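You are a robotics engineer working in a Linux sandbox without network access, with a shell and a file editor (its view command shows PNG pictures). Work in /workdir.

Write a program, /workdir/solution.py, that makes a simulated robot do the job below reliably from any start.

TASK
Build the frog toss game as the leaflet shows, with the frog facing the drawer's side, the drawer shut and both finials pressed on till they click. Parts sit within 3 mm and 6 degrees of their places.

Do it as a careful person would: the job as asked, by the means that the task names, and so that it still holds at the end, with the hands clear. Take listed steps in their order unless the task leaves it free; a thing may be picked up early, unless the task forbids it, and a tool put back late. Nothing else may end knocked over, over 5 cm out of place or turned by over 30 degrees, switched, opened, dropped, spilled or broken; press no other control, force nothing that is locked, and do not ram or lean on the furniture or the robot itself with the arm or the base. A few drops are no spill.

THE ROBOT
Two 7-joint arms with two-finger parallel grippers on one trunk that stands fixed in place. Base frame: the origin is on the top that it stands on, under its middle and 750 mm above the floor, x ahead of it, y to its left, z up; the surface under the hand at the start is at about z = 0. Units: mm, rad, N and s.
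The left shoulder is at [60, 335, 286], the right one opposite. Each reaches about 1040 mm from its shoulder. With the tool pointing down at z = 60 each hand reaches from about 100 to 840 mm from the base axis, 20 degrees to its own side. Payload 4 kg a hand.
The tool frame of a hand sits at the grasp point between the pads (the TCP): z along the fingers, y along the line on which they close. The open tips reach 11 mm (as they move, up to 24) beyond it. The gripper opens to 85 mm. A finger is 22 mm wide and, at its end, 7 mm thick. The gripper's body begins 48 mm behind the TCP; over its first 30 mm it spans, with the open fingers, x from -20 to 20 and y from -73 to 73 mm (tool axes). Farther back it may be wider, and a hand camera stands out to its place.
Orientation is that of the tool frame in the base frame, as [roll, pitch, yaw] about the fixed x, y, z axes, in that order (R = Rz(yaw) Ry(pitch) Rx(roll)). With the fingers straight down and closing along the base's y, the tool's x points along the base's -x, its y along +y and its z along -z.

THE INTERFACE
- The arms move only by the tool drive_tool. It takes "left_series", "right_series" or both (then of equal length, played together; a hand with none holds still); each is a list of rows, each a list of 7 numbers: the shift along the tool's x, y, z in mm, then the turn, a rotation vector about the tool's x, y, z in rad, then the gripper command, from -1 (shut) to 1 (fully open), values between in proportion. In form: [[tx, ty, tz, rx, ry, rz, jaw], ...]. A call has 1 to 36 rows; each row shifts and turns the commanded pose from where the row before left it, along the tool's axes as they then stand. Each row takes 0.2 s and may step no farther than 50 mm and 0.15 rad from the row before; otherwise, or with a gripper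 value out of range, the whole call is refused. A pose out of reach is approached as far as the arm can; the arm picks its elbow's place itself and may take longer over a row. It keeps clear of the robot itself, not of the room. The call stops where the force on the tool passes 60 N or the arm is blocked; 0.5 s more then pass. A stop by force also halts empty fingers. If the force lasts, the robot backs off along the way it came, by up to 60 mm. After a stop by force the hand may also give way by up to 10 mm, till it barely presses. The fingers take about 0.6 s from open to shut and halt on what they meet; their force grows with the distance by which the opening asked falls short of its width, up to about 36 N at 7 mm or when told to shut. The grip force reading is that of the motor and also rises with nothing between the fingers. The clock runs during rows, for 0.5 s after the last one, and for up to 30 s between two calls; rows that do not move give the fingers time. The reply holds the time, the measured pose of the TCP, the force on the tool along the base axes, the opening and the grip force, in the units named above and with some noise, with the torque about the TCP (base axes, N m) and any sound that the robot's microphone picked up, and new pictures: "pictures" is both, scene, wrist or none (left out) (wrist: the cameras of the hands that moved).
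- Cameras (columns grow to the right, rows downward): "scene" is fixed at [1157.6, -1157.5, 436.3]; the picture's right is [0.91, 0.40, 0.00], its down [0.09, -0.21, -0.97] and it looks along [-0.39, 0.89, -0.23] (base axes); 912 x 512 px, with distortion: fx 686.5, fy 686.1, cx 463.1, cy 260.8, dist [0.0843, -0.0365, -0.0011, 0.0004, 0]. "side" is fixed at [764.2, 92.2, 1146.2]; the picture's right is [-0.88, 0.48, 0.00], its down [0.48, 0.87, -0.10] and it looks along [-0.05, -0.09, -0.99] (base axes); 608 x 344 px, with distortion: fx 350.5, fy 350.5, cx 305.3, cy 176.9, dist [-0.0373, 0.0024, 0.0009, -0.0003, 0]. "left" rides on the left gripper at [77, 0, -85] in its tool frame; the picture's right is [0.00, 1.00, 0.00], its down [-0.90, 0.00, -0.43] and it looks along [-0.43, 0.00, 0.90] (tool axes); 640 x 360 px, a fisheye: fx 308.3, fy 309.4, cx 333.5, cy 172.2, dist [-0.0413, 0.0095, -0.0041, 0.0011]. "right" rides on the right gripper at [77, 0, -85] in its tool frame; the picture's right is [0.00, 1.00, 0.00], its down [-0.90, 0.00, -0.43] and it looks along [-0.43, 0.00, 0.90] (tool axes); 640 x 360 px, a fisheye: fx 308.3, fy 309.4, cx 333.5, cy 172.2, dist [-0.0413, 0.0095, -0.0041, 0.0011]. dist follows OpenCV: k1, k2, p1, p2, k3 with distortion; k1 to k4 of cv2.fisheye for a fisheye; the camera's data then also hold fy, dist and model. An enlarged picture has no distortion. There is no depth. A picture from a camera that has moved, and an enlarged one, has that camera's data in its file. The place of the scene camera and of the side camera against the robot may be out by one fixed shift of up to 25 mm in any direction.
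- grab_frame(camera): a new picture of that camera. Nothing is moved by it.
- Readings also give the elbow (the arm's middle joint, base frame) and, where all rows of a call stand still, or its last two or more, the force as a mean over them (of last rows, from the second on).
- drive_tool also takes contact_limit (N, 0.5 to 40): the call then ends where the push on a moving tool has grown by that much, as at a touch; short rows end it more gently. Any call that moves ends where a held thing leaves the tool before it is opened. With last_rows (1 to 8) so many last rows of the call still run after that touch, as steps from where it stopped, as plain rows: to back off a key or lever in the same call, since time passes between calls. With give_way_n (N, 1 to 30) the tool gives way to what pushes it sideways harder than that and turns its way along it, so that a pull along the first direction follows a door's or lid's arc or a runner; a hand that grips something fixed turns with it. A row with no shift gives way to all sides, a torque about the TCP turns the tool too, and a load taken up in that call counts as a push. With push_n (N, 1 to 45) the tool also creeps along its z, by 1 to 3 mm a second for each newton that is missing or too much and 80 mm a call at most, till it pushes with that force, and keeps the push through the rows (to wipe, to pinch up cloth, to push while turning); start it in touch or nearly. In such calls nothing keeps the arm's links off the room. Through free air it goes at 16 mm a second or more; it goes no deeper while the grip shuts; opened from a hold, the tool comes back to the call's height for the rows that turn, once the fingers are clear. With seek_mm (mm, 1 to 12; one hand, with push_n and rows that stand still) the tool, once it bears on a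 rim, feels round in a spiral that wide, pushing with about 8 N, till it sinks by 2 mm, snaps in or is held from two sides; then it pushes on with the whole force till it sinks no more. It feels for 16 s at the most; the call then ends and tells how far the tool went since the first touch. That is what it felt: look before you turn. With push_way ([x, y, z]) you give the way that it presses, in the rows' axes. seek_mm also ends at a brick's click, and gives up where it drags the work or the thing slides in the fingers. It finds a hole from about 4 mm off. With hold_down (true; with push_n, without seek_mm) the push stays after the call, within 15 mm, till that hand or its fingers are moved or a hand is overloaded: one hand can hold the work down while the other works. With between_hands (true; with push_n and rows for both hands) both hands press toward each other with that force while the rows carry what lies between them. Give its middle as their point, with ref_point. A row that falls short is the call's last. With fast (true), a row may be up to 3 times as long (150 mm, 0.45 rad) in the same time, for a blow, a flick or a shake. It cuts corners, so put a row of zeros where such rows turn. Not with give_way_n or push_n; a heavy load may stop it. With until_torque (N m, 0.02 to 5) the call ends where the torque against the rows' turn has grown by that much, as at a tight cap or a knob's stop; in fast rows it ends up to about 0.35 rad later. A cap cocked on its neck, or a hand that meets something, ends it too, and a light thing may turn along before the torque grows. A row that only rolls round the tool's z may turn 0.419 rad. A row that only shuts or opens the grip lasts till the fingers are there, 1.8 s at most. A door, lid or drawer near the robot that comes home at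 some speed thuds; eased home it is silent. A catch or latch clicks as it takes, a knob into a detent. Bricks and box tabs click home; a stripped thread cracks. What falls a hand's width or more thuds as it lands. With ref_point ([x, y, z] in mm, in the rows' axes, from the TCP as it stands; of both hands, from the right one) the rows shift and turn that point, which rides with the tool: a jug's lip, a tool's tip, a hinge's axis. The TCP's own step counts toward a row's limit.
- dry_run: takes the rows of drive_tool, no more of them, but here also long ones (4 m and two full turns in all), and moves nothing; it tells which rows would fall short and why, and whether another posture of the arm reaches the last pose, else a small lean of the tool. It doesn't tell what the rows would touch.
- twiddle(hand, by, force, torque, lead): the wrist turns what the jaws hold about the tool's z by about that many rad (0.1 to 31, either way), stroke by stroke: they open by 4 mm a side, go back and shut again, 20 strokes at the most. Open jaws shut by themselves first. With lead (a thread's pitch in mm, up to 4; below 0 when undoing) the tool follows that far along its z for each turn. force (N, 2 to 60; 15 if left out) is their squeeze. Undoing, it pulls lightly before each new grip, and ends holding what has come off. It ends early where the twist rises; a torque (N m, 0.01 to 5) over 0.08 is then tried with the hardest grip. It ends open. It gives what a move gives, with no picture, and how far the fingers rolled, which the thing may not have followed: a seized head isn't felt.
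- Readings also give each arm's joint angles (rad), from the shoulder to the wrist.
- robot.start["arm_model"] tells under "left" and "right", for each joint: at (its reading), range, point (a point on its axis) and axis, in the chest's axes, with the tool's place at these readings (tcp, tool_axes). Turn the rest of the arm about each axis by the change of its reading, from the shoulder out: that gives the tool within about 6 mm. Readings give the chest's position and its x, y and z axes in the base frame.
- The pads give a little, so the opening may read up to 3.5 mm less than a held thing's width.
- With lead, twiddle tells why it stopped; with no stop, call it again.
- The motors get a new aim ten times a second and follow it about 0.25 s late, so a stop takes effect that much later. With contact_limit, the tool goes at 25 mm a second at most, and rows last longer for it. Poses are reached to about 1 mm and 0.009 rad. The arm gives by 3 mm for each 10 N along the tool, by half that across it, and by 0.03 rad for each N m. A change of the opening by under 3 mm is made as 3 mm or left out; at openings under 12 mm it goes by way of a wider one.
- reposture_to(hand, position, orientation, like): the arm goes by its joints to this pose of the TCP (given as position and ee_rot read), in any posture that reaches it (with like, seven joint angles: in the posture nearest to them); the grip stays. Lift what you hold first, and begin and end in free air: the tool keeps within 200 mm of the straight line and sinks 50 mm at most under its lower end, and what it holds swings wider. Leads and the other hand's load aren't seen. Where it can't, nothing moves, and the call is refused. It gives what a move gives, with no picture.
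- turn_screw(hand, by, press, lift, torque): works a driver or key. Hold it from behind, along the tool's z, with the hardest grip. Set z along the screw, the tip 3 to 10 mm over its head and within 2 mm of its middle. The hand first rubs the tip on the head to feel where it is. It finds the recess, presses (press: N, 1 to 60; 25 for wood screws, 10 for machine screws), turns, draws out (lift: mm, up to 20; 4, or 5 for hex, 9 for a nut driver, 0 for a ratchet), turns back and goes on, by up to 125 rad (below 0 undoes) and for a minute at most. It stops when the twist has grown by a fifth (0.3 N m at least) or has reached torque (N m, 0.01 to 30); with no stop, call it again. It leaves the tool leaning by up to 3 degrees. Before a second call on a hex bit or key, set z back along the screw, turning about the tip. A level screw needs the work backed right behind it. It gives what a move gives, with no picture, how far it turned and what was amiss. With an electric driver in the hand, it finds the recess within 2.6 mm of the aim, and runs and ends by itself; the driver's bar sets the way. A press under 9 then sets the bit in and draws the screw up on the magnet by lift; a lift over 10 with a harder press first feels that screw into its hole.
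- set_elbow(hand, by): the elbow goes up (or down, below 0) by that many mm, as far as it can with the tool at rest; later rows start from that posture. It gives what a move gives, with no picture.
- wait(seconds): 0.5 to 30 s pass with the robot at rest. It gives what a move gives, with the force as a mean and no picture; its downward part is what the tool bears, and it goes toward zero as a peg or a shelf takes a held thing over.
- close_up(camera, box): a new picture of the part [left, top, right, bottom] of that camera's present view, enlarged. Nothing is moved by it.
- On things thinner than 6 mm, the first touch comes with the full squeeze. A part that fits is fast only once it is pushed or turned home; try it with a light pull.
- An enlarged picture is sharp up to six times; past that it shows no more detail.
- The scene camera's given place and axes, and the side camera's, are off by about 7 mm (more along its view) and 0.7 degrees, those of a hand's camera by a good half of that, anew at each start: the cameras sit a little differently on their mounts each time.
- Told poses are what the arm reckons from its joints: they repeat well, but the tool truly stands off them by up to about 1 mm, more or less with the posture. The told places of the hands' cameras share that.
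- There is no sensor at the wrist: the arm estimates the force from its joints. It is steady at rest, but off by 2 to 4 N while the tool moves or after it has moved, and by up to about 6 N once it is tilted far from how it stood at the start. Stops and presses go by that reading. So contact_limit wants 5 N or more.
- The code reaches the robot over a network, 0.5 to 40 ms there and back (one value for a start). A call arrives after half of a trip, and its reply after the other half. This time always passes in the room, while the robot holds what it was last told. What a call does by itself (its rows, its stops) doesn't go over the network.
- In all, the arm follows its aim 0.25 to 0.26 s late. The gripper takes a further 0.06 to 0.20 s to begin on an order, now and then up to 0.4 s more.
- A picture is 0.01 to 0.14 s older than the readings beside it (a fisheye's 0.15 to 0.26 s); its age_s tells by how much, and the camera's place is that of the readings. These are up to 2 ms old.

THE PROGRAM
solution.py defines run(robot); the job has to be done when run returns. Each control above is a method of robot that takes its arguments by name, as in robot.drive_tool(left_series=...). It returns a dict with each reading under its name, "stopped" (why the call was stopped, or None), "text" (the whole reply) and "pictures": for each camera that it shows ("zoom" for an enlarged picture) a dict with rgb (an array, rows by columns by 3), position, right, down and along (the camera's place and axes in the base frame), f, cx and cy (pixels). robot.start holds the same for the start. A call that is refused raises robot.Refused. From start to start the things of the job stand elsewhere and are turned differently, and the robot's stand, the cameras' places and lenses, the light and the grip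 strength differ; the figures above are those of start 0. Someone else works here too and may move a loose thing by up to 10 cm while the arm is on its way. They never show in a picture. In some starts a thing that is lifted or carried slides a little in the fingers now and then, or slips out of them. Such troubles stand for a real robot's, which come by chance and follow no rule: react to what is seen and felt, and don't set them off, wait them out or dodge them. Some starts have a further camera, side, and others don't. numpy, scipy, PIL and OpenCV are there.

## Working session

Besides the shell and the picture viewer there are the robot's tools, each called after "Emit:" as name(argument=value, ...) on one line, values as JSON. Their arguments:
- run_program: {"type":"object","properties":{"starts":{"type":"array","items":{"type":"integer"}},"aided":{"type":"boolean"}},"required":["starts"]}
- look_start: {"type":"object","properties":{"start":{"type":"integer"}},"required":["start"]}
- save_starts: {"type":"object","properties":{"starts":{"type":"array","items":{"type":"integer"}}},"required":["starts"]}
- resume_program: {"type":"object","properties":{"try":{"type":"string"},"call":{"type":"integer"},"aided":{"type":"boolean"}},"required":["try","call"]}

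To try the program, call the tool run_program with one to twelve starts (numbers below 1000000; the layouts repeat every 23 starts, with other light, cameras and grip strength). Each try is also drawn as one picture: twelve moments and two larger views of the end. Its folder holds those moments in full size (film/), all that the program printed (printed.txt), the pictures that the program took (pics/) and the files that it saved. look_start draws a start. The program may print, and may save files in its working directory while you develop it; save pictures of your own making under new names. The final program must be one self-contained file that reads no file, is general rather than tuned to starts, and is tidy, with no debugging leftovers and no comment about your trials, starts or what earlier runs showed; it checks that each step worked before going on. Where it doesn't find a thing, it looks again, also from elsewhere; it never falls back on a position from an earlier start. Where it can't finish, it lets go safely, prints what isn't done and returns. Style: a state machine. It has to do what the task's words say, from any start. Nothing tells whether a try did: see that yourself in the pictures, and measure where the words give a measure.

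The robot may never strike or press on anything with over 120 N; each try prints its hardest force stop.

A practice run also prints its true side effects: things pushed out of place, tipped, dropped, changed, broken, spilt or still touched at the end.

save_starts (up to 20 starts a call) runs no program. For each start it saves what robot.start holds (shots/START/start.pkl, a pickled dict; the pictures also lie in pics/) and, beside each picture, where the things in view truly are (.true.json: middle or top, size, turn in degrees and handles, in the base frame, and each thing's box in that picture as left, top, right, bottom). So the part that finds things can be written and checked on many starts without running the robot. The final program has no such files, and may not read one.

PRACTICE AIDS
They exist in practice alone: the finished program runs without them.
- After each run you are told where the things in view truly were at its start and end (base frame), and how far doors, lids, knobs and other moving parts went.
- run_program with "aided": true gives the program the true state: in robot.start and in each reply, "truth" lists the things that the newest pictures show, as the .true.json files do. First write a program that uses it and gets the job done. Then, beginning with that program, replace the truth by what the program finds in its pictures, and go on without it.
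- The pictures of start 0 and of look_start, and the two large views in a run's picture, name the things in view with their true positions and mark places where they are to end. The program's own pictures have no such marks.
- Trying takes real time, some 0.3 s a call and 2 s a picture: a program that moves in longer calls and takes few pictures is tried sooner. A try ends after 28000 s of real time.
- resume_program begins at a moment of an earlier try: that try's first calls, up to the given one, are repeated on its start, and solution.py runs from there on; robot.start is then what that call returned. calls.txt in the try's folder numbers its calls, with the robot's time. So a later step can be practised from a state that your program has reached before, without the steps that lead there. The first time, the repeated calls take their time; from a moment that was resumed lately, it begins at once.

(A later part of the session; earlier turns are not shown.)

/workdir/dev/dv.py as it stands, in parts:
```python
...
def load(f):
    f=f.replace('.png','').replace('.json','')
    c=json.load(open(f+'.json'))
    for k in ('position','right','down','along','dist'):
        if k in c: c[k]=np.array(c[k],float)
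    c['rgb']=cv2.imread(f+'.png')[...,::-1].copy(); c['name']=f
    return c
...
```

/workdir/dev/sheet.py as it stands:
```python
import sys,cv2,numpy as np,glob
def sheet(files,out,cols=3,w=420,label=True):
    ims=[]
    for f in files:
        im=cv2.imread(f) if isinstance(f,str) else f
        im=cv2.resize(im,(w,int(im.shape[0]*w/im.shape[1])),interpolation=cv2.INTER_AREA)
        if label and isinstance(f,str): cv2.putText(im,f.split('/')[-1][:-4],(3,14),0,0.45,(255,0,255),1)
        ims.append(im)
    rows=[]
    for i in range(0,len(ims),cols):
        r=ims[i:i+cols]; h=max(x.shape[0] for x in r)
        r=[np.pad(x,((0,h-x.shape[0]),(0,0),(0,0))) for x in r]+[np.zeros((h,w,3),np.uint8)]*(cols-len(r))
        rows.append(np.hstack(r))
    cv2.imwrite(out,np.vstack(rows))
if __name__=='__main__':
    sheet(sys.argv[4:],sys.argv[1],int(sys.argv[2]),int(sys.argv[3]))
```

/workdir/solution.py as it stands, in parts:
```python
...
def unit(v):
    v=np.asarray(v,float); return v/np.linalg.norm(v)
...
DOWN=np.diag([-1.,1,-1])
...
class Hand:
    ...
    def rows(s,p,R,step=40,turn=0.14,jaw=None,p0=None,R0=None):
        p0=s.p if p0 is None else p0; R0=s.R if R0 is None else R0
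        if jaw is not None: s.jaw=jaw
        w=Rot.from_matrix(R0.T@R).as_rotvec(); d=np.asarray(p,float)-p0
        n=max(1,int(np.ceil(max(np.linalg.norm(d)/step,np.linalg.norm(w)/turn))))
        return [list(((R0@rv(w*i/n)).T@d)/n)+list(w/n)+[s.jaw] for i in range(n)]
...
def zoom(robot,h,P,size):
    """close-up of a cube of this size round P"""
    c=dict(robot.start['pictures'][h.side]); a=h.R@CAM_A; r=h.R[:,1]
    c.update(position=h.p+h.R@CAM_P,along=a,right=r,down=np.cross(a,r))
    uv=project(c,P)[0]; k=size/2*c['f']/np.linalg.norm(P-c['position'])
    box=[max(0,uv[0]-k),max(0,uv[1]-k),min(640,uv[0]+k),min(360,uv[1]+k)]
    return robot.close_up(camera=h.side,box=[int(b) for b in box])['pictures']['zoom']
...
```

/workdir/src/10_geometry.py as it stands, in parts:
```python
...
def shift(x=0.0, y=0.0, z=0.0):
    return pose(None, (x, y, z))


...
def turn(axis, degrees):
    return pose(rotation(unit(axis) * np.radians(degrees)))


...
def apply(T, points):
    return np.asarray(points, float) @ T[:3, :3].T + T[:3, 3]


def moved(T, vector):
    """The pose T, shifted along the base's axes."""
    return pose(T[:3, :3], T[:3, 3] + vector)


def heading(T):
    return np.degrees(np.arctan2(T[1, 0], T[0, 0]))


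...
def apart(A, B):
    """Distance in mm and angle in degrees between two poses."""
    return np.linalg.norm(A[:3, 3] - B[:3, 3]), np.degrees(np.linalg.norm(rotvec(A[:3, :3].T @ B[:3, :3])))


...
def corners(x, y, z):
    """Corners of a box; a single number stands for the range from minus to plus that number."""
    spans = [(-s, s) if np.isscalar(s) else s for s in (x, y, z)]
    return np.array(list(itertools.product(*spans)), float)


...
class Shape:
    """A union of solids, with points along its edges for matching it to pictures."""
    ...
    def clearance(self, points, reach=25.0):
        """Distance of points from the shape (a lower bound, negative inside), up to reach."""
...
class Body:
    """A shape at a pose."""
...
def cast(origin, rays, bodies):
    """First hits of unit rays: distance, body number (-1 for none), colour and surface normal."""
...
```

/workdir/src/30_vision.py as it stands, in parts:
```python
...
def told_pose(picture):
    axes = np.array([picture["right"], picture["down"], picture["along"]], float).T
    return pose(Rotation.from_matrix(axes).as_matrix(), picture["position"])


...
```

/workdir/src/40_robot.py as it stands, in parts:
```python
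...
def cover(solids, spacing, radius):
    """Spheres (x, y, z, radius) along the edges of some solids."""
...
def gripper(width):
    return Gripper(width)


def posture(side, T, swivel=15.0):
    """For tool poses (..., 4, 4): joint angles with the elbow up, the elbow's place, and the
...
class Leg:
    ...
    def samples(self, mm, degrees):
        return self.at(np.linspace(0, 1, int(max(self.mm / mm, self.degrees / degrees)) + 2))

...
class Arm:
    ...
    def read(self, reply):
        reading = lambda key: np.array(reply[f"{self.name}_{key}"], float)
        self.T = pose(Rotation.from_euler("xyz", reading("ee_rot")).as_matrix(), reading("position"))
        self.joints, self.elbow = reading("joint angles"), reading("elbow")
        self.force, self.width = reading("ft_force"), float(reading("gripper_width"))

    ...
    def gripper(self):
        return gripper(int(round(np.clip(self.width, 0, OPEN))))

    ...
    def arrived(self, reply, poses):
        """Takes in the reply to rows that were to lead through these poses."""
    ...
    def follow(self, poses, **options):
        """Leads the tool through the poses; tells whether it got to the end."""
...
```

```bash
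cd /workdir && cat > src/50_space.py <<'EOF'


# --------------------------------------------------------------------------------------
# Free space: clear ways for a hand, and places from which its camera sees a thing
# --------------------------------------------------------------------------------------

def spread(poses, spheres):
    """The spheres (x, y, z, radius) of a frame at each of its poses, in one list."""
    poses = np.asarray(poses).reshape(-1, 4, 4)
    centres = np.einsum("kij,nj->kni", poses[:, :3, :3], spheres[:, :3]) + poses[:, None, :3, 3]
    return np.c_[centres.reshape(-1, 3), np.tile(spheres[:, 3], len(poses))]


def gaps(spheres, bodies, enough, table=True):
    """How far each sphere is from the bodies and the table, up to enough."""
    centres, radii = spheres[:, :3], spheres[:, 3]
    result = np.minimum(centres[:, 2] - radii, enough) if table else np.full(len(spheres), float(enough))
    for body in bodies:
        local, shape = apply(inv(body.T), centres), body.shape
        near = np.flatnonzero(np.abs(local - shape.middle).__sub__((shape.high - shape.low) / 2).max(1) < radii + enough)
        if len(near):
            distance = shape.clearance(local[near], radii[near].max() + enough)
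            result[near] = np.minimum(result[near], distance - radii[near])
    return result


def limb_spheres(elbow, T):
    wrist = T[..., :3, 3] - HAND * T[..., :3, 2]
    centres = np.linspace(wrist, elbow, 6).reshape(-1, 3)
    return np.c_[centres, np.full(len(centres), 60.0)]


class Space:
    """What one arm has to keep clear of: the table, the things on it and the other arm."""

    def __init__(self, arm, other, bodies):
        self.arm, self.other = arm, other
        self.bodies = [b for b in bodies if b is not arm.load]
        self.other_hand = Body(other.gripper.shape, other.T)
        self.other_limb = limb_spheres(other.elbow, other.T)
        self.spheres = arm.gripper.coarse
        if arm.load:
            self.spheres = np.vstack([self.spheres, spread(arm.grip, cover(arm.load.shape.solids, 14, 0))])

    def clear(self, poses, margins):
        """Whether the hand and its load keep these margins at these poses, and the arm can take them."""
        poses = np.asarray(poses).reshape(-1, 4, 4)
        joints, elbows, slack = posture(self.arm.side, poses)
        if slack.min() < -0.12 or (len(poses) > 1 and np.abs(np.diff(joints[:, 4:], axis=0)).max() > 1.0):
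            return False
        spheres, limb = spread(poses, self.spheres), limb_spheres(elbows, poses)
        wanted = np.repeat(np.broadcast_to(margins, len(poses)), len(self.spheres))
        if (gaps(spheres, self.bodies, wanted.max() + 1) < wanted).any():
            return False
        large = np.vstack([spheres[spheres[:, 3] > 30], limb])
        between_limbs = np.linalg.norm(large[:, None, :3] - self.other_limb[None, :, :3], axis=-1)
        return (between_limbs.min() > 150 and gaps(limb, self.bodies, 21).min() > 20
                and gaps(np.vstack([spheres, limb]), [self.other_hand], 31, table=False).min() > 30)

    def raised(self, T, height):
        """The pose at another height, drawn toward the shoulder as far as its reach demands."""
        T = moved(T, (height - T[2, 3]) * EZ)
        line = T[:3, 3] - HAND * T[:3, 2] - (60, 330 * self.arm.side, 286)
        level = np.hypot(line[0], line[1])
        limit = np.sqrt(max(705 ** 2 - line[2] ** 2, 1)) - 0.5 * max(line[2] - 330, 0)
        return moved(T, -max(level - limit, 0) * unit(line * [1, 1, 0]))

    def leg(self, A, B):
        """The straight leg from A to B that keeps the wrist within its range."""
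        roll = posture(self.arm.side, np.array([A, B]))[0][:, 6]
        short = Leg(A, B)
        steps = posture(self.arm.side, short.samples(60, 30))[0][:, 6]
        wraps = round((np.unwrap(steps)[-1] - roll[1]) / (2 * np.pi))
        return Leg(A, B, -self.arm.side * wraps) if wraps else short

    def route(self, goal, start=None):
        """The legs of a clear way to the goal, or None."""
        start = self.arm.aim if start is None else start
        level = max(start[2, 3], goal[2, 3])
        ways = [[]]
        for height in level + np.array([0, 45, 90, 140, 200, 260]):
            if height < 430:
                up, over = self.raised(start, height), self.raised(goal, height)
                ways += [[over], [up], [up, over]]
        home = moved(turn(EZ, 120 * self.arm.side) @ DOWN, (470, 300 * self.arm.side, 360))
        ways.append([self.raised(start, max(level, 330)), home, self.raised(goal, max(level, 330))])
        for stops in ways:
            stops = [start] + stops + [goal]
            legs = [self.leg(A, B) for A, B in zip(stops, stops[1:]) if max(apart(A, B)) > 0.01]
            if all(self.leg_is_clear(leg, start, goal) for leg in legs):
                return legs
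        return None

    def leg_is_clear(self, leg, start, goal):
        poses = leg.samples(22, 9)
        from_end = np.min([np.linalg.norm(poses[:, :3, 3] - T[:3, 3], axis=1)
                           + 60 * np.linalg.norm(poses[:, :3, :3] - T[:3, :3], axis=(1, 2)) for T in (start, goal)], axis=0)
        return self.clear(poses, np.clip(0.3 * from_end - 3, -3, 22))

    def vantages(self, point, distances, elevations, near=None):
        """Tool poses whose camera looks at the point, with their lines of sight and the seconds it takes to get there."""
        arm, near = self.arm, self.arm.aim if near is None else near
        azimuth, elevation, distance, yaw = (g.ravel() for g in np.meshgrid(
            np.radians(np.arange(0, 360, 20)), np.radians(elevations), distances, np.arange(0, 360, 24)))
        sight = -np.c_[np.cos(azimuth) * np.cos(elevation), np.sin(azimuth) * np.cos(elevation), np.sin(elevation)]
        level = Rotation.from_euler("z", yaw + heading(near), degrees=True).as_matrix() @ DOWN[:3, :3]
        local = np.einsum("kji,kj->ki", level, sight)
        forward = np.clip(np.arctan2(-local[:, 0], local[:, 2]), *np.radians([8, 21]))
        aside = np.clip(np.arcsin(local[:, 1]), *np.radians([-32, 32]))
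        usable = np.c_[-np.sin(forward) * np.cos(aside), np.sin(aside), np.cos(forward) * np.cos(aside)]
        axis = np.cross(usable, local)
        lean = np.arcsin(np.linalg.norm(axis, axis=1))
        poses = np.tile(np.eye(4), (len(sight), 1, 1))
        poses[:, :3, :3] = level @ Rotation.from_rotvec(unit(axis) * lean[:, None]).as_matrix()
        poses[:, :3, 3] = point - sight * distance[:, None] - poses[:, :3, :3] @ arm.camera[:3, 3]
        joints, _, slack = posture(arm.side, poses)
        roll = np.abs(joints[:, 6] - posture(arm.side, near)[0][6]) + np.linalg.norm(poses[:, :3, 2] - near[:3, 2], axis=1) / 2
        seconds = np.maximum(np.linalg.norm(poses[:, :3, 3] - near[:3, 3], axis=1) / 230, roll / 0.7)
        keep = (slack > 0.05) & (lean < np.radians(48)) & ((usable * local).sum(1) > 0)
        return poses[keep], sight[keep], (seconds + lean)[keep]

    def seen_share(self, T, points, hidden_by):
        """The share of the points that the camera sees with the tool at T."""
        origin = (T @ self.arm.camera)[:3, 3]
        distance = cast(origin, unit(points - origin), hidden_by + [self.other_hand])[0]
        return np.mean(distance > np.linalg.norm(points - origin, axis=1) - 3)
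EOF
python3 - <<'EOF'
import re
p='/workdir/src/50_space.py'; s=open(p).read()
s=s.replace("near = np.flatnonzero(np.abs(local - shape.middle).__sub__((shape.high - shape.low) / 2).max(1) < radii + enough)","near = np.flatnonzero(np.maximum(shape.low - local, local - shape.high).max(1) < radii + enough)")
open(p,'w').write(s)
EOF
cat > dev/hook.py <<'EOF'


# ---- development only ----
import time as _time, pickle as _pickle
np.set_printoptions(precision=2, suppress=True, linewidth=170)
_log = open("log.txt", "w")
_clock = [0.0, 0]
def log(*a):
    print(f"[{_clock[0]:6.1f} #{_clock[1]}]", *a, file=_log, flush=True)
class Spy:
    def __init__(self, robot):
        self._r = robot; self.start = robot.start; self.Refused = robot.Refused; self.truth = {}; self.n = 0
    def __getattr__(self, name):
        f = getattr(self._r, name)
        def call(**k):
            r = f(**k); _clock[1] += 1
            _clock[0] = r.get("clock", _clock[0])
            if r.get("stopped"): log("STOP", name, r["stopped"])
            extra = [l for l in r["text"].split("\n") if not l.startswith(("left_", "right_", "chest", "clock")) and "joints allow" not in l and l.strip()]
            if extra and name not in ("close_up", "grab_frame") and not r.get("stopped"): log("TEXT", name, " | ".join(extra)[:300])
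            elif extra and r.get("stopped") and len(extra) > 1: log("TEXT", name, " | ".join(extra[1:])[:300])
            return r
        return call
EOF
cat > dev/t2.py <<'EOF'
def run(robot):
    robot=Spy(robot)
    L,R=Arm(robot,'left',1),Arm(robot,'right',-1); arms=(L,R)
    shots=[]
    def keep(tag,arm,pic):
        if pic is not None:
            p=dict(pic); p['rgb']=cv2.imencode('.png',pic['rgb'])[1]; shots.append((tag,arm.name,arm.T.copy(),arm.width,p))
    def both(goals,**k):
        ps=[sum((leg.steps() for leg in g),[]) for g in goals]; n=max(map(len,ps))+3
        ps=[p+[p[-1]]*(n-len(p)) for p in ps]
        for i in range(0,n,36):
            r=robot.drive_tool(left_series=L.rows(ps[0][i:i+36]),right_series=R.rows(ps[1][i:i+36]),**(k if i+36>=n else {}))
            for a,p in zip(arms,ps):
                if not a.arrived(r,p[i:i+36]): log('LOST',a.name)
        return r
    def state(a):
        q,e,m=posture(a.side,a.T); log(a.name,a.T[:3,3],'q',a.joints,'model',q,'elbow',a.elbow-e,round(float(m),2))
    for a in arms: keep('start',a,robot.start['pictures'][a.name])
    both([[Leg(a.aim,moved(DOWN,(420,330*a.side,390)))] for a in arms])
    for a in arms:
        q,e,m=posture(a.side,a.T); state(a)
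        if a.joints[1]<0:
            r=robot.reposture_to(hand=a.name,position=list(a.T[:3,3]),orientation=list(Rotation.from_matrix(a.T[:3,:3]).as_euler('xyz')),like=list(q))
            a.read(r); a.aim=a.T; state(a)
    for x,y,z,yaw in ((340,430,385,15),(580,450,365,15),(540,200,365,80),(560,220,365,165),(430,430,385,250)):
        r=both([[Space(a,b,[]).leg(a.aim,moved(turn(EZ,yaw*a.side)@DOWN,(x,y*a.side,z)))] for a,b in (arms,arms[::-1])],pictures='wrist')
        for a in arms:
            keep('survey',a,r['pictures'][a.name]); state(a); log((inv(a.T)@told_pose(r['pictures'][a.name]))[:3,3])
    truth=robot.start['truth']; truth=truth['things'] if isinstance(truth,dict) else truth
    bodies=[]
    for t in truth:
        sx,sy,_=t['size']
        if t['tilt']>1: sx=sy=max(t['size'])
        bodies.append(Body(Shape([box(sx/2,sy/2,(0,t['foot_top_z'][1]),RED)],1e3),shift(*t['centre'][:2])@turn(EZ,t['yaw']),t['name']))
    bodies.append(Body(Shape([box((100,300),600,(0,255),WHITE)],1e3),np.eye(4),'leaflet'))
    def inspect(a,b,tag,point,size,n,dist,elev,own=None):
        used=[]
        for k in range(n):
            t0=_time.process_time()
            sp=Space(a,b,bodies); poses,sight,sec=sp.vantages(point,dist,elev)
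            nov=np.degrees(np.arccos(np.clip(sight@np.array(used).T,-1,1))).min(1) if used else 0
            for i in np.argsort(sec-np.minimum(nov,55)/7)[:200]:
                if sp.clear(poses[i],25) and sp.seen_share(poses[i],point+corners(8,8,(0,8)),[x for x in bodies if x is not own])>0.7:
                    legs=sp.route(poses[i])
                    if legs: break
            else: log('no vantage',tag); return
            t1=_time.process_time()-t0
            ok=a.follow(sum((l.steps() for l in legs),[])+[poses[i]]*2); used.append(sight[i])
            log(tag,'sight',sight[i],'legs',len(legs),'plan',round(t1,2),ok); state(a)
            keep(tag,a,a.zoom(point,size))
    def park(a,b):
        legs=Space(a,b,bodies).route(moved(turn(EZ,140*a.side)@DOWN,(450,480*a.side,330))); a.follow(sum((l.steps() for l in legs),[]))
    for a,b in (arms,arms[::-1]):
        for k,(t,bd) in enumerate(zip(truth,bodies)):
            c=np.array(t['centre'],float)
            if 'cabinet' in t['name']: inspect(a,b,f'cabinet{k}',c+[0,0,18],330,3,[330],[50,65],bd)
        for k,(t,bd) in enumerate(zip(truth,bodies)):
            c=np.array(t['centre'],float)
            if t['name'] in (('short post',) if a is L else ('brass bridge','brass frog','finial','paddle wheel')):
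                inspect(a,b,t['name']+str(k),c+np.random.randn(3)*4,130,3 if 'wheel' not in t['name'] else 2,[230,290],[42,55,70],bd)
        park(a,b)
    _pickle.dump(dict(shots=shots,truth=truth,camera={a.name:a.camera for a in arms}),open('shots.pkl','wb'))
EOF
cat > dev/build.sh <<'EOF'
#!/bin/bash
# build.sh [extra dev files]: src + hooks -> solution.py
cd /workdir; cat src/*.py "$@" > solution.py; python3 -m py_compile solution.py
EOF
chmod +x dev/build.sh; dev/build.sh dev/hook.py dev/t2.py
```

```text
(no output)
```

Emit:
run_program(starts=[1,6], aided=true)

```text
start 1: the program ran to its end; ended at 112 s after 67 calls; force stops 0; side effects: none; picture: runs/016_start1/film.png
truly, at the start (base frame, mm): frog game cabinet middle [457.0, -11.0, 48.0], turned 148.0 degrees; short post middle [427.0, 305.0, 38.0], turned 135.0 degrees; short post middle [560.0, 119.0, 11.0], turned 52.0 degrees; tall post middle [584.0, 208.0, 77.0], turned 85.0 degrees; tall post middle [649.0, 202.0, 77.0], turned 85.0 degrees; back board middle [577.0, 404.0, 61.0], turned 175.0 degrees; front rail middle [573.0, 363.0, 23.0], turned 175.0 degrees; side fence middle [604.0, 318.0, 58.0], turned 175.0 degrees; side fence middle [601.0, 276.0, 58.0], turned 175.0 degrees; brass bridge middle [587.0, -375.0, 31.0], turned -30.0 degrees; brass bridge middle [688.0, -274.0, 23.0], turned 98.0 degrees; brass frog middle [633.0, -225.0, 40.0], turned 90.0 degrees; paddle wheel middle [564.0, -275.0, 30.0], turned 90.0 degrees; token drawer middle [454.0, -305.0, 30.0], turned 90.0 degrees; finial middle [677.0, -446.0, 12.0], turned -18.0 degrees; finial middle [665.0, -335.0, 20.0], turned 41.0 degrees
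truly, at the end (base frame, mm): frog game cabinet middle [457.0, -11.0, 48.0], turned 148.0 degrees; short post middle [427.0, 305.0, 38.0], turned 135.0 degrees; short post middle [560.0, 119.0, 11.0], turned 52.0 degrees; tall post middle [584.0, 208.0, 77.0], turned 85.0 degrees; tall post middle [649.0, 202.0, 77.0], turned 85.0 degrees; back board middle [577.0, 404.0, 61.0], turned 175.0 degrees; front rail middle [573.0, 363.0, 23.0], turned 175.0 degrees; side fence middle [604.0, 318.0, 58.0], turned 175.0 degrees; side fence middle [601.0, 276.0, 58.0], turned 175.0 degrees; brass bridge middle [587.0, -375.0, 31.0], turned -30.0 degrees; brass bridge middle [688.0, -274.0, 23.0], turned 98.0 degrees; brass frog middle [633.0, -225.0, 40.0], turned 90.0 degrees; paddle wheel middle [564.0, -275.0, 30.0], turned 90.0 degrees; token drawer middle [454.0, -305.0, 30.0], turned 90.0 degrees; finial middle [677.0, -446.0, 12.0], turned -18.0 degrees; finial middle [665.0, -335.0, 20.0], turned 41.0 degrees

start 6: the program ran to its end; ended at 95 s after 66 calls; force stops 0; side effects: none; picture: runs/016_start6/film.png
truly, at the start (base frame, mm): frog game cabinet middle [554.0, 12.0, 48.0], turned 16.0 degrees; short post middle [475.0, 319.0, 38.0], turned 120.0 degrees; short post middle [549.0, 243.0, 38.0], turned 156.0 degrees; tall post middle [599.0, 209.0, 77.0], turned 91.0 degrees; tall post middle [664.0, 210.0, 77.0], turned 91.0 degrees; back board middle [572.0, 404.0, 61.0], turned -179.0 degrees; front rail middle [572.0, 362.0, 23.0], turned -179.0 degrees; side fence middle [608.0, 320.0, 58.0], turned -179.0 degrees; side fence middle [608.0, 278.0, 58.0], turned -179.0 degrees; brass bridge middle [696.0, -417.0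, 22.0], turned -152.0 degrees; brass bridge middle [713.0, -306.0, 31.0], turned -58.0 degrees; brass frog middle [767.0, -219.0, 30.0], turned 33.0 degrees; paddle wheel middle [614.0, -276.0, 30.0], turned 90.0 degrees; token drawer middle [504.0, -305.0, 30.0], turned 90.0 degrees; finial middle [503.0, -484.0, 13.0], turned -162.0 degrees; finial middle [706.0, -358.0, 20.0], turned 11.0 degrees
truly, at the end (base frame, mm): frog game cabinet middle [554.0, 12.0, 48.0], turned 16.0 degrees; short post middle [475.0, 319.0, 38.0], turned 120.0 degrees; short post middle [549.0, 243.0, 38.0], turned 156.0 degrees; tall post middle [599.0, 209.0, 77.0], turned 91.0 degrees; tall post middle [664.0, 210.0, 77.0], turned 91.0 degrees; back board middle [572.0, 404.0, 61.0], turned -179.0 degrees; front rail middle [572.0, 362.0, 23.0], turned -179.0 degrees; side fence middle [608.0, 320.0, 58.0], turned -179.0 degrees; side fence middle [608.0, 278.0, 58.0], turned -179.0 degrees; brass bridge middle [696.0, -417.0, 22.0], turned -152.0 degrees; brass bridge middle [713.0, -306.0, 31.0], turned -58.0 degrees; brass frog middle [767.0, -219.0, 30.0], turned 33.0 degrees; paddle wheel middle [614.0, -276.0, 30.0], turned 90.0 degrees; token drawer middle [504.0, -305.0, 30.0], turned 90.0 degrees; finial middle [503.0, -484.0, 13.0], turned -162.0 degrees; finial middle [706.0, -358.0, 20.0], turned 11.0 degrees
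```

```bash
cd /workdir; ls runs | tail -2; cut -c1-200 runs/016_start1/log.txt | head -70
```

```text
016_start1
016_start6
[   2.9 #1] left [419.9 330.2 390.7] q [-0.48  0.14 -0.57  1.46  0.08  1.56  3.06] model [-0.88  0.19 -1.08  1.48  0.17  1.57  2.94] elbow [ -4.43 -29.98   3.93] -0.04
[   2.9 #1] right [ 419.9 -329.5  389.8] q [ 2.08 -0.58  1.35  1.5   0.58  1.75  2.48] model [-0.88  0.19 -1.09  1.48  0.17  1.57  2.94] elbow [  67.77 -130.93  -58.12] -0.04
[  11.0 #2] right [ 419.6 -329.5  389.9] q [-0.83  0.22 -1.04  1.46  0.19  1.57  2.94] model [-0.9   0.19 -1.1   1.48  0.17  1.57  2.94] elbow [ 1.1  -6.63 -0.95] -0.04
[  13.7 #3] left [340.  430.2 385.7] q [-1.84  0.21 -1.73  1.62  0.21  1.55  2.98] model [-2.06  0.16 -1.93  1.65  0.16  1.55  3.  ] elbow [-0.94 14.77 -2.32] -0.1
[  13.7 #3] [ 76.29   0.41 -84.35]
[  13.7 #3] right [ 340.5 -430.1  385.5] q [-1.81  0.2  -1.7   1.62  0.2   1.56  2.99] model [-2.02  0.16 -1.89  1.64  0.16  1.56  3.  ] elbow [ -1.44 -10.99  -2.2 ] -0.1
[  13.7 #3] [ 76.88  -0.08 -84.02]
[  16.4 #4] left [579.9 449.7 365. ] q [-0.65  0.76 -1.16  0.9   0.71  1.81  2.7 ] model [-0.41  0.57 -0.4   0.93  0.22  1.68  2.97] elbow [ 13.56  90.03 -45.44] -0.07
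[  16.4 #4] [ 76.26   0.5  -84.55]
[  16.4 #4] right [ 580.3 -449.7  364.4] q [-0.64  0.76 -1.14  0.89  0.7   1.82  2.71] model [-0.4   0.58 -0.39  0.92  0.22  1.69  2.97] elbow [ 11.95 -86.81 -42.72] -0.07
[  16.4 #4] [ 76.76  -0.22 -84.02]
[  19.5 #5] left [540.1 199.8 365.3] q [-0.17  0.58 -0.89  1.07  0.45  1.67  1.16] model [ 0.01  0.48 -0.46  1.09  0.21  1.62  1.33] elbow [ 29.02  48.91 -19.78] 0.36
[  19.5 #5] [ 76.2   -0.12 -84.25]
[  19.5 #5] right [ 540.1 -200.1  364. ] q [-0.17  0.58 -0.9   1.07  0.45  1.67  1.16] model [ 0.01  0.48 -0.46  1.09  0.21  1.61  1.33] elbow [ 30.05 -49.34 -19.85] 0.37
[  19.5 #5] [ 76.91  -0.11 -83.88]
[  23.1 #6] left [560.1 220.  365.2] q [-0.06  0.55 -0.55  1.01  0.28  1.66 -0.14] model [-0.    0.51 -0.43  1.02  0.21  1.64 -0.1 ] elbow [ 7.99 17.2  -5.4 ] 0.34
[  23.1 #6] [ 76.97  -0.66 -84.08]
[  23.1 #6] right [ 559.6 -219.8  364.3] q [-0.05  0.55 -0.54  1.01  0.27  1.66 -0.14] model [-0.    0.52 -0.43  1.02  0.21  1.65 -0.1 ] elbow [  7.12 -17.15  -4.77] 0.33
[  23.1 #6] [ 76.72  -0.08 -83.88]
[  26.6 #7] left [429.5 429.5 385.9] q [-0.41  0.17 -0.18  1.42  0.03  1.55 -0.99] model [-0.95  0.23 -0.89  1.43  0.18  1.57 -1.15] elbow [  5.39 -44.54   5.05] 0.41
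[  26.6 #7] [ 77.5   -0.14 -84.3 ]
[  26.6 #7] right [ 429.7 -429.4  385.4] q [-0.4   0.17 -0.17  1.42  0.03  1.55 -0.99] model [-0.94  0.23 -0.89  1.43  0.18  1.57 -1.16] elbow [ 6.18 44.64  5.45] 0.41
[  26.6 #7] [ 77.36   0.18 -83.85]
[  29.4 #8] cabinet0 sight [-0.11 -0.63 -0.77] legs 1 plan 0.01 True
[  29.4 #8] left [420.2 175.6 235.4] q [-0.08  0.29 -0.54  1.81  0.09  1.03 -0.68] model [-0.25  0.31 -0.77  1.83  0.17  1.04 -0.77] elbow [ -8.08 -15.77   3.51] 0.62
[  31.8 #10] cabinet0 sight [-0.32  0.27 -0.91] legs 1 plan 0.01 True
[  31.8 #10] left [490.8 -66.6 284.7] q [ 0.53  0.82 -0.6   0.8   0.4   1.67 -0.52] model [ 0.61  0.77 -0.34  0.81  0.21  1.64 -0.44] elbow [ 26.37  21.06 -11.44] 0.34
[  37.0 #12] cabinet0 sight [ 0.6   0.22 -0.77] legs 1 plan 0.04 True
[  37.0 #12] left [355.  -87.1 259.2] q [ 0.49  0.69 -1.13  1.47  0.91  1.43  1.51] model [ 0.78  0.48 -0.51  1.49  0.54  1.2   1.77] elbow [101.06  20.25 -46.74] 0.78
[  39.6 #14] short post1 sight [ 0.1   0.56 -0.82] legs 1 plan 0.01 True
[  39.6 #14] left [467.  158.7 192.6] q [-0.3   0.79 -1.25  1.66  0.79  1.3   1.89] model [ 0.05  0.48 -0.53  1.69  0.29  1.06  2.33] elbow [ 84.52 104.94 -72.47] 0.57
[  41.9 #16] short post1 sight [ 0.06 -0.34 -0.94] legs 1 plan 0.01 True
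[  41.9 #16] left [464.4 403.9 159.4] q [-0.87  0.92 -1.28  1.65  0.78  1.41  2.3 ] model [-0.5   0.56 -0.47  1.68  0.23  1.14  2.81] elbow [  7.82 152.55 -97.49] 0.09
[  45.9 #18] short post1 sight [-0.74 -0.   -0.67] legs 1 plan 0.02 True
[  45.9 #18] left [581.5 378.3 161.2] q [-0.39  0.87 -0.7   1.2   0.53  1.44  0.72] model [-0.24  0.78 -0.36  1.22  0.29  1.37  0.88] elbow [  3.58  56.98 -23.94] 0.61
[  47.9 #20] short post2 sight [-0.32 -0.12 -0.94] legs 1 plan 0.02 True
[  47.9 #20] left [602.7 209.8 196.5] q [-0.13  0.78 -0.71  1.24  0.5   1.29  0.24] model [ 0.01  0.69 -0.39  1.26  0.26  1.24  0.4 ] elbow [ 19.64  49.67 -20.45] 0.74
[  50.6 #22] short post2 sight [ 0.54  0.2  -0.82] legs 1 plan 0.01 True
[  50.6 #22] left [428.  138.5 163.2] q [-0.15  0.64 -1.    1.81  0.64  1.06  0.74] model [ 0.1   0.47 -0.55  1.83  0.33  0.93  1.03] elbow [ 53.41  65.69 -34.86] 0.62
[  53.2 #24] short post2 sight [-0.37  0.64 -0.67] legs 1 plan 0.02 True
[  53.2 #24] left [659.6  70.1 105. ] q [ 0.42  1.28 -0.64  0.42  0.84  1.75  1.1 ] model [ 0.48  1.24 -0.27  0.43  0.51  1.7   1.17] elbow [ 16.42  24.37 -13.65] 0.04
[  60.1 #27] cabinet0 sight [-0.11  0.63 -0.77] legs 1 plan 0.01 True
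[  60.1 #27] right [ 419.4 -197.9  235. ] q [-0.13  0.27 -0.53  1.83  0.08  1.03 -0.62] model [-0.33  0.3  -0.8   1.85  0.17  1.04 -0.73] elbow [-9.6  19.66  3.82] 0.6
[  62.5 #29] cabinet0 sight [-0.32 -0.27 -0.91] legs 1 plan 0.01 True
[  62.5 #29] right [489.8  44.3 283.9] q [ 0.47  0.77 -0.59  0.89  0.37  1.63 -0.51] model [ 0.56  0.73 -0.35  0.9   0.21  1.6  -0.42] elbow [ 25.53 -20.98 -11.56] 0.38
[  67.7 #31] cabinet0 sight [ 0.6  -0.22 -0.77] legs 1 plan 0.04 True
[  67.7 #31] right [355.2  64.9 259.1] q [ 0.42  0.67 -1.17  1.53  0.91  1.41  1.5 ] model [ 0.72  0.44 -0.55  1.56  0.54  1.18  1.78] elbow [103.48 -21.46 -48.09] 0.8
[  71.2 #33] brass bridge9 sight [ 0.57 -0.48 -0.67] legs 2 plan 0.02 True
[  71.2 #33] right [ 503.7 -229.5  155. ] q [-0.44  0.85 -1.3   1.82  1.09  1.23  2.23] model [-0.06  0.49 -0.54  1.85  0.54  0.83  2.68] elbow [  82.18 -129.93  -90.88] 0.22
[  74.6 #35] brass bridge9 sight [-0.44 -0.37 -0.82] legs 1 plan 0.01 True
[  74.6 #35] right [ 713.6 -371.2  137.9] q [-0.31  1.15 -0.94  0.74  0.83  1.54  1.72] model [-0.15  1.02 -0.3   0.77  0.27  1.41  1.93] elbow [  6.82 -70.9  -43.72] 0.39
[  76.8 #37] brass bridge9 sight [ 0.17  0.3  -0.94] legs 1 plan 0.01 True
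[  76.8 #37] right [ 558.2 -490.6  144.4] q [-0.93  1.12 -1.16  1.17  0.61  1.48  1.82] model [-0.64  0.85 -0.34  1.19 -0.05  1.36  2.27] elbow [ -36.36 -116.47  -86.52] 0.62
[  79.1 #39] brass bridge10 sight [ 0.54  0.2  -0.82] legs 1 plan 0.01 True
[  79.1 #39] right [ 595.3 -378.9  166.2] q [-0.63  0.96 -1.17  1.36  0.88  1.38  1.97] model [-0.31  0.69 -0.4   1.39  0.28  1.12  2.38] elbow [  16.56 -126.61  -79.89] 0.52
[  81.3 #41] brass bridge10 sight [-0.17 -0.3  -0.94] legs 1 plan 0.01 True
[  81.3 #41] right [ 752.2 -281.4  143.7] q [-0.08  1.23 -0.93  0.46  0.86  1.63  1.6 ] model [ 0.01  1.14 -0.28  0.48  0.26  1.54  1.73] elbow [ 11.01 -46.39 -30.64] 0.07
[  84.3 #43] brass bridge10 sight [-0.37  0.64 -0.67] legs 1 plan 0.01 True
[  84.3 #43] right [ 740.6 -434.5   57.6] q [-0.64  1.39 -1.08  0.7   0.53  1.3   1.03] model [-0.47  1.22 -0.28  0.73 -0.29  1.27  1.34] elbow [-26.37 -74.67 -63.14] 0.34
[  86.3 #45] brass frog11 sight [-0.54  0.2  -0.82] legs 1 plan 0.01 True
[  86.3 #45] right [ 736.3 -332.2  129.2] q [-0.33  1.22 -1.    0.65  0.7   1.5   1.13] model [-0.18  1.08 -0.29  0.67  0.04  1.41  1.36] elbow [  3.02 -68.4  -46.62] 0.27
[  88.4 #47] brass frog11 sight [ 0.32 -0.12 -0.94] legs 1 plan 0.01 True
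[  88.4 #47] right [ 585.6 -276.4  171.1] q [-0.43  0.9  -1.1   1.39  0.81  1.33  1.25] model [-0.13  0.66 -0.41  1.41  0.27  1.12  1.63] elbow [  36.11 -111.95  -67.67] 0.86
[  90.6 #49] brass frog11 sight [-0.13 -0.73 -0.67] legs 1 plan 0.01 True
[  90.6 #49] right [ 717.1 -139.3  128. ] q [ 0.19  1.21 -0.9   0.61  1.06  1.6   1.61] model [ 0.32  1.11 -0.29  0.63  0.5   1.47  1.76] elbow [ 29.48 -49.69 -36.45] 0.23
[  92.4 #51] paddle wheel12 sight [-0.29 -0.5  -0.82] legs 1 plan 0.01 True
[  92.4 #51] right [ 683.4 -205.6  177.4] q [-0.12  1.09 -1.05  0.84  0.88  1.56  1.48] model [ 0.08  0.91 -0.32  0.87  0.26  1.39  1.75] elbow [ 34.76 -78.62 -56.9 ] 0.54
[  94.8 #53] paddle wheel12 sight [ 0.44  0.37 -0.82] legs 1 plan 0.02 True
[  94.8 #53] right [ 531.  -399.6  128.9] q [-0.8   0.98 -1.26  1.64  0.98  1.28  2.04] model [-0.42  0.62 -0.44  1.67  0.32  0.93  2.56] elbow [  10.34 -154.11 -102.67] 0.34
[  96.9 #55] finial14 sight [ 0.57 -0.   -0.82] legs 1 plan 0.01 True
```

```bash
cd /workdir && cat >> dev/dv.py <<'EOF'
def shots(run):
    d=pickle.load(open(run+'/shots.pkl','rb'))
    for s in d['shots']: s[4]['rgb']=cv2.imdecode(s[4]['rgb'],1)
    return d
EOF
cd dev; python3 -c "
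from dv import *
d=shots('/workdir/runs/016_start6')
sheet([s[4]['rgb'][...,::-1] for s in d['shots'] if s[0] in('survey','start')],'/workdir/view/a.png',3,640)
sheet([s[4]['rgb'][...,::-1] for s in d['shots'] if s[0][:3] in('bra','fin','pad','sho')],'/workdir/view/b.png',6,320)
"
```

```text
(no output)
```

View /workdir/view/a.png

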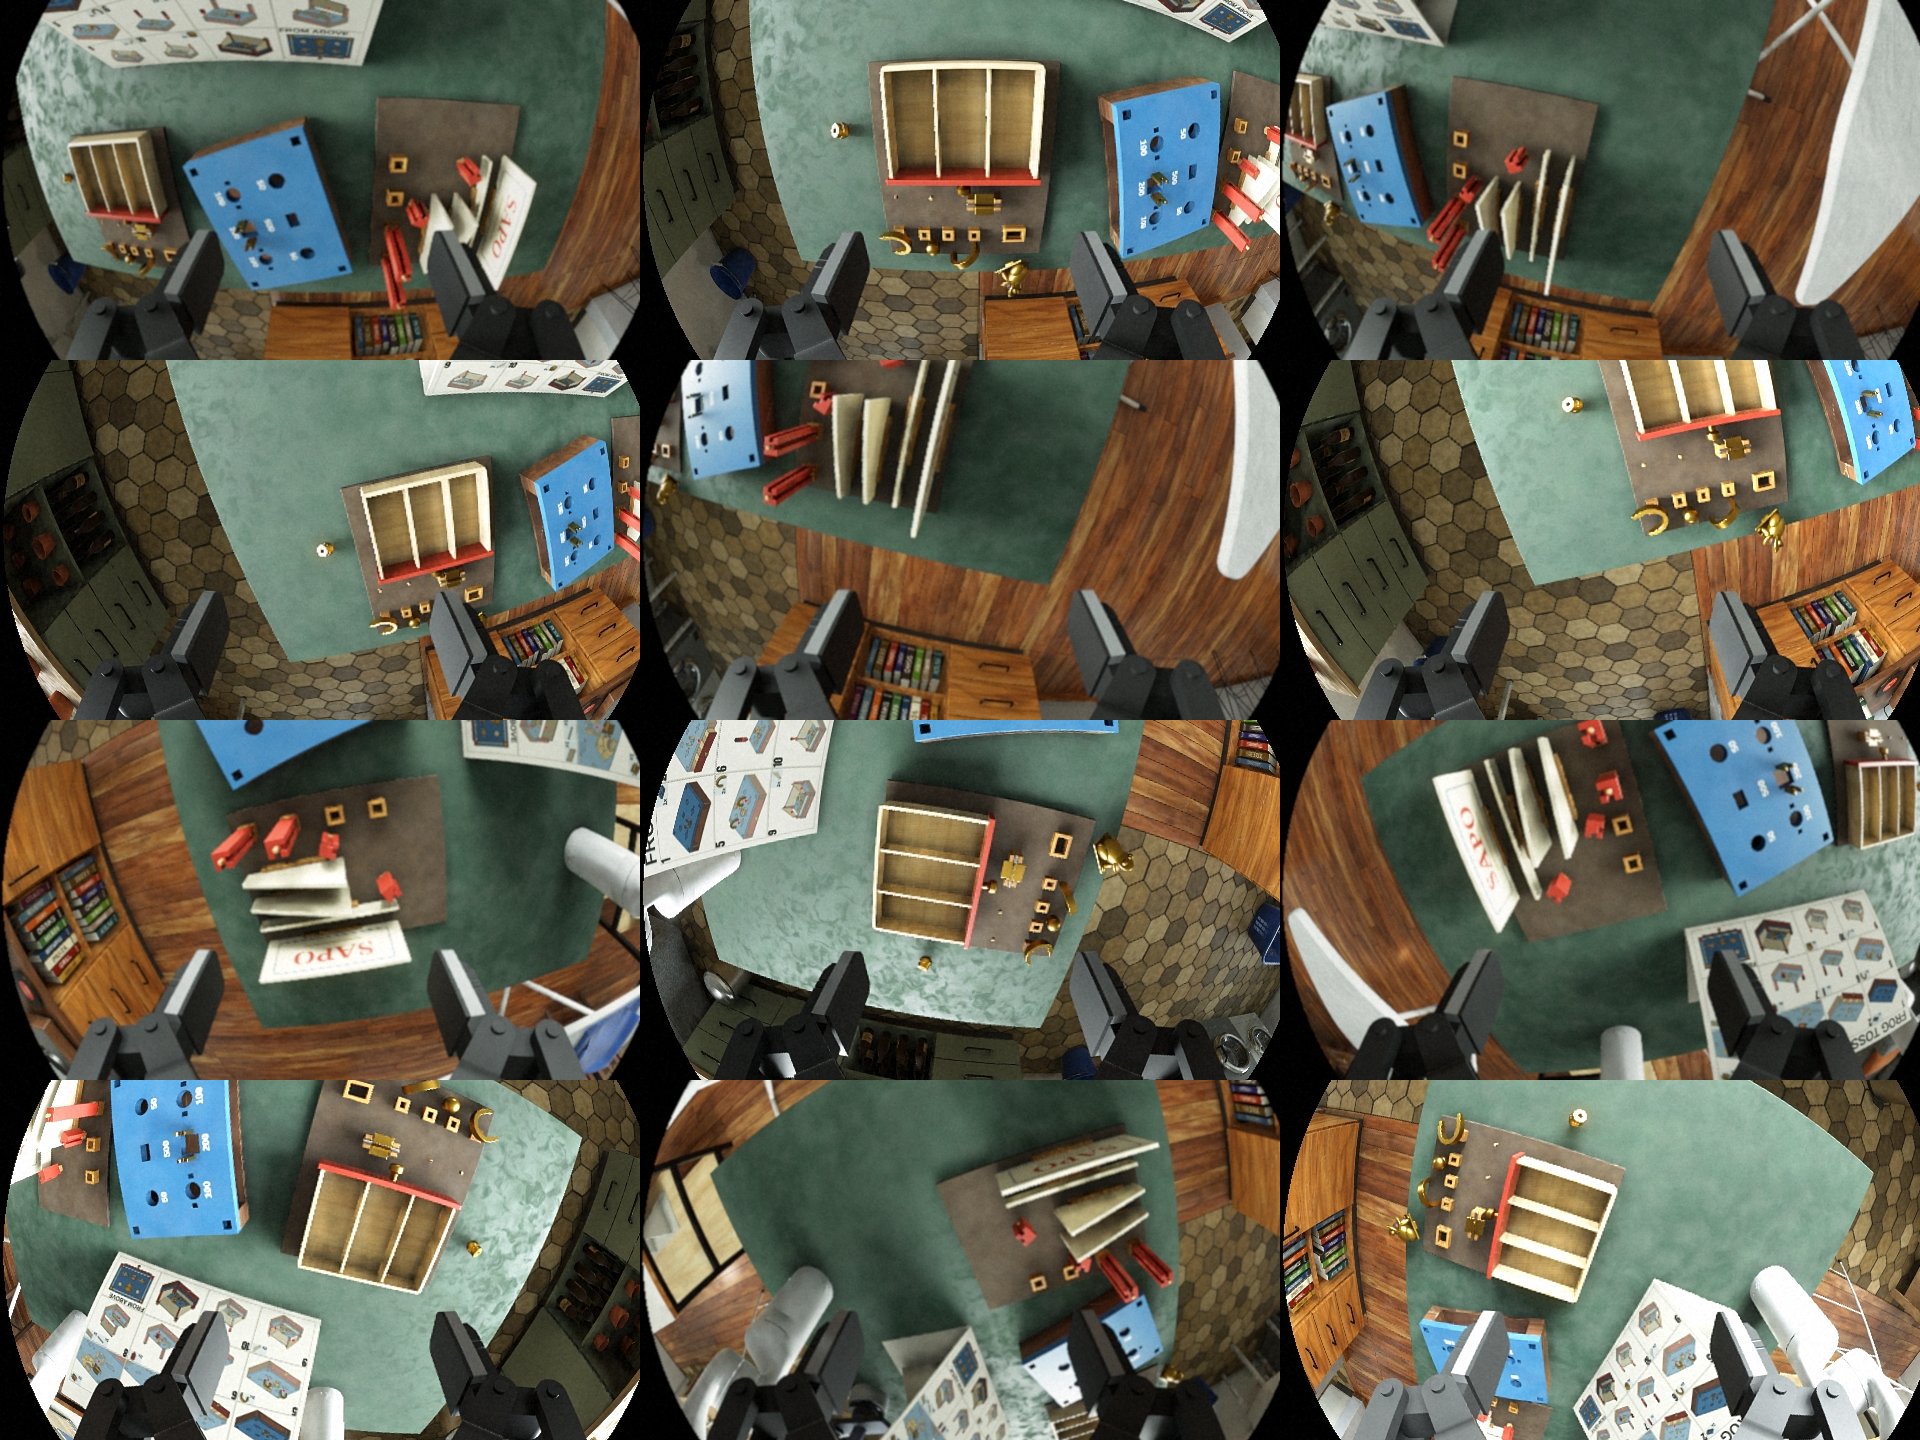

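View /workdir/view/b.png

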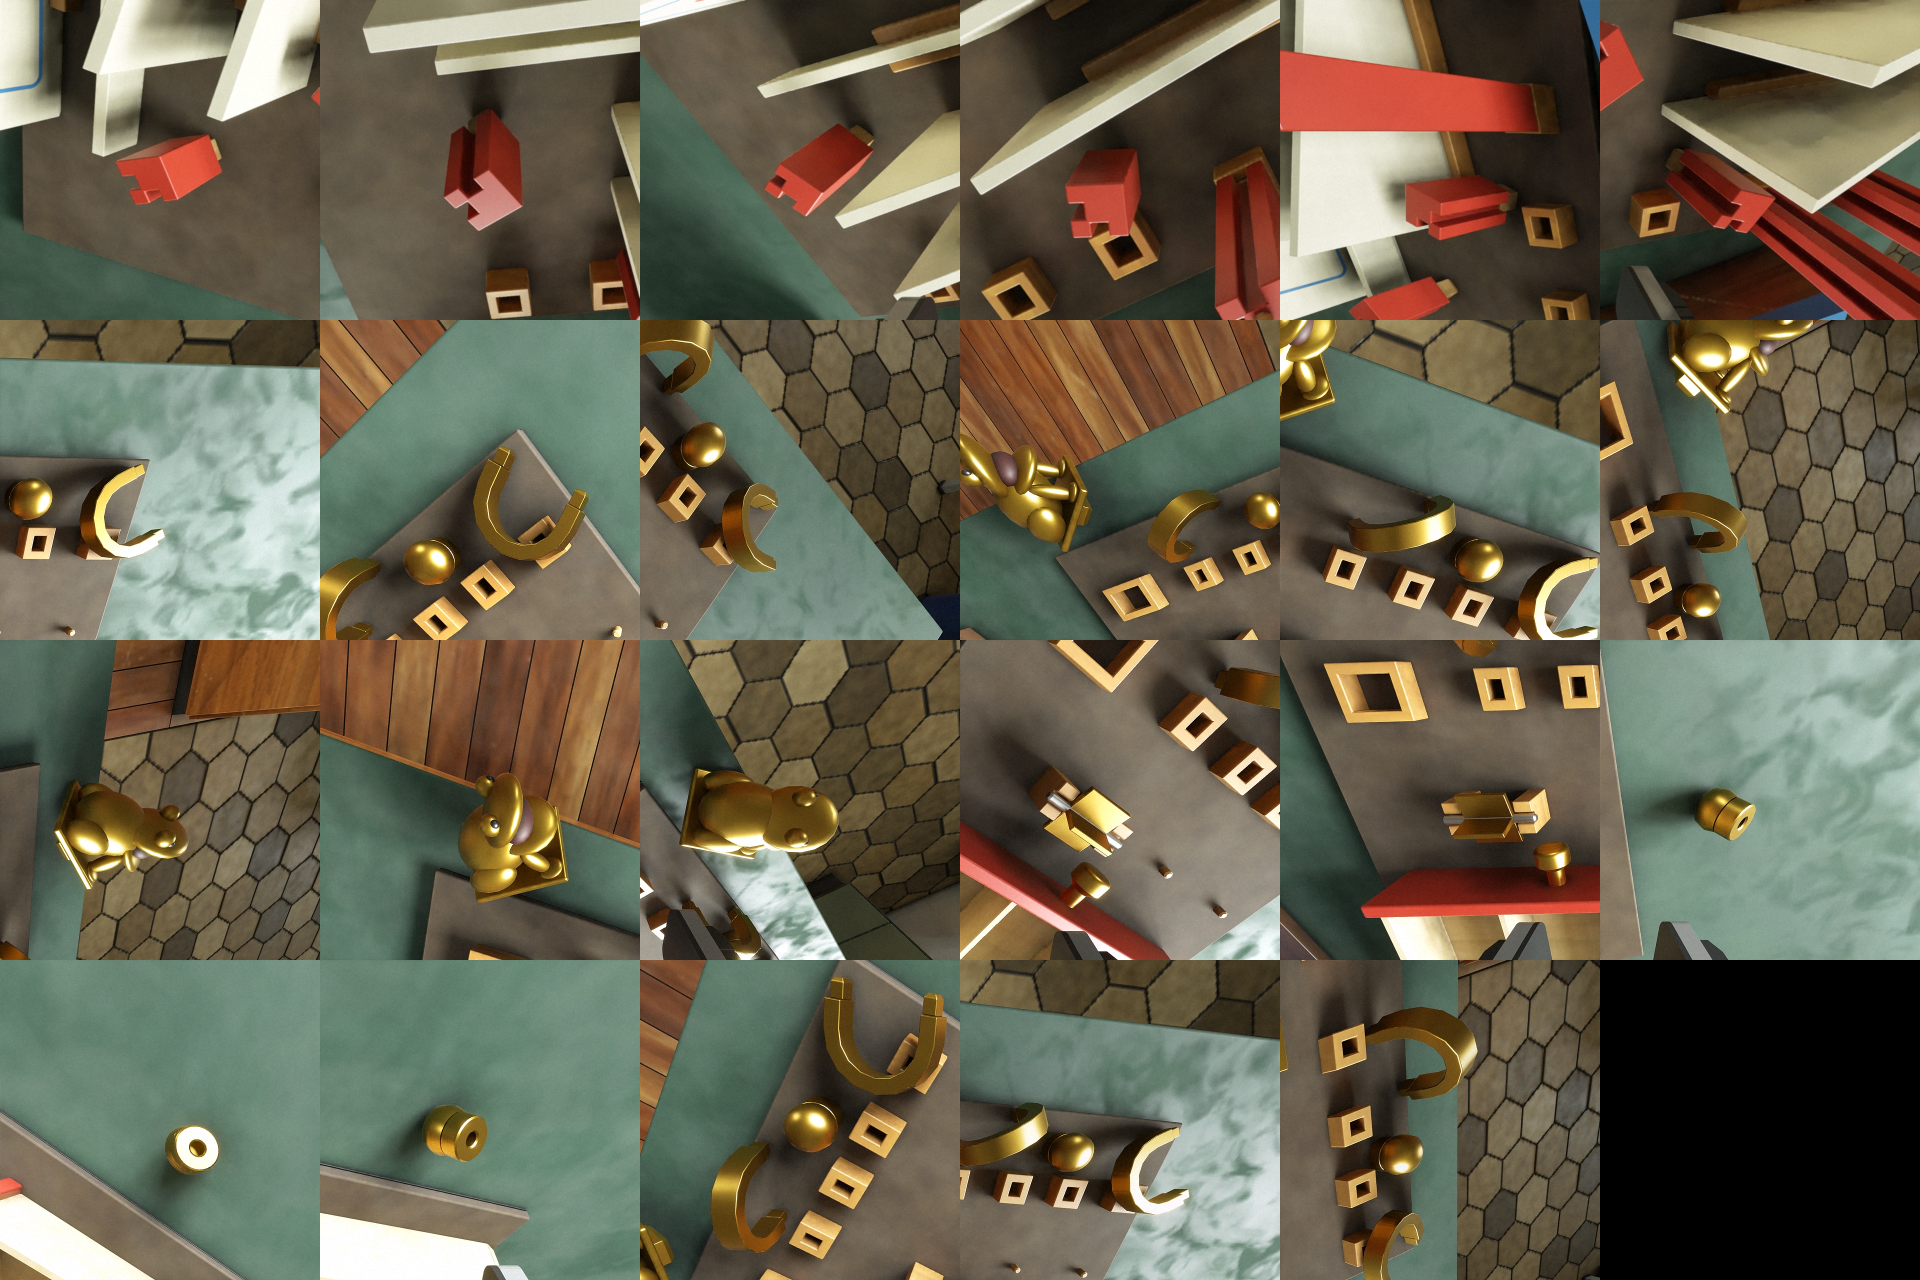

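```bash
cd /workdir && sed -i 's/((340,430,385,15),(580,450,365,15),(540,200,365,80)/((340,450,385,35),(590,450,360,35),(540,190,365,90)/; s/Leg(a.aim,moved(DOWN,(420,330\*a.side,390)))/Leg(a.aim,moved(turn(EZ,25*a.side)@DOWN,(420,300*a.side,390)))/' dev/t2.py && dev/build.sh dev/hook.py dev/t2.py
```

```text
(no output)
```

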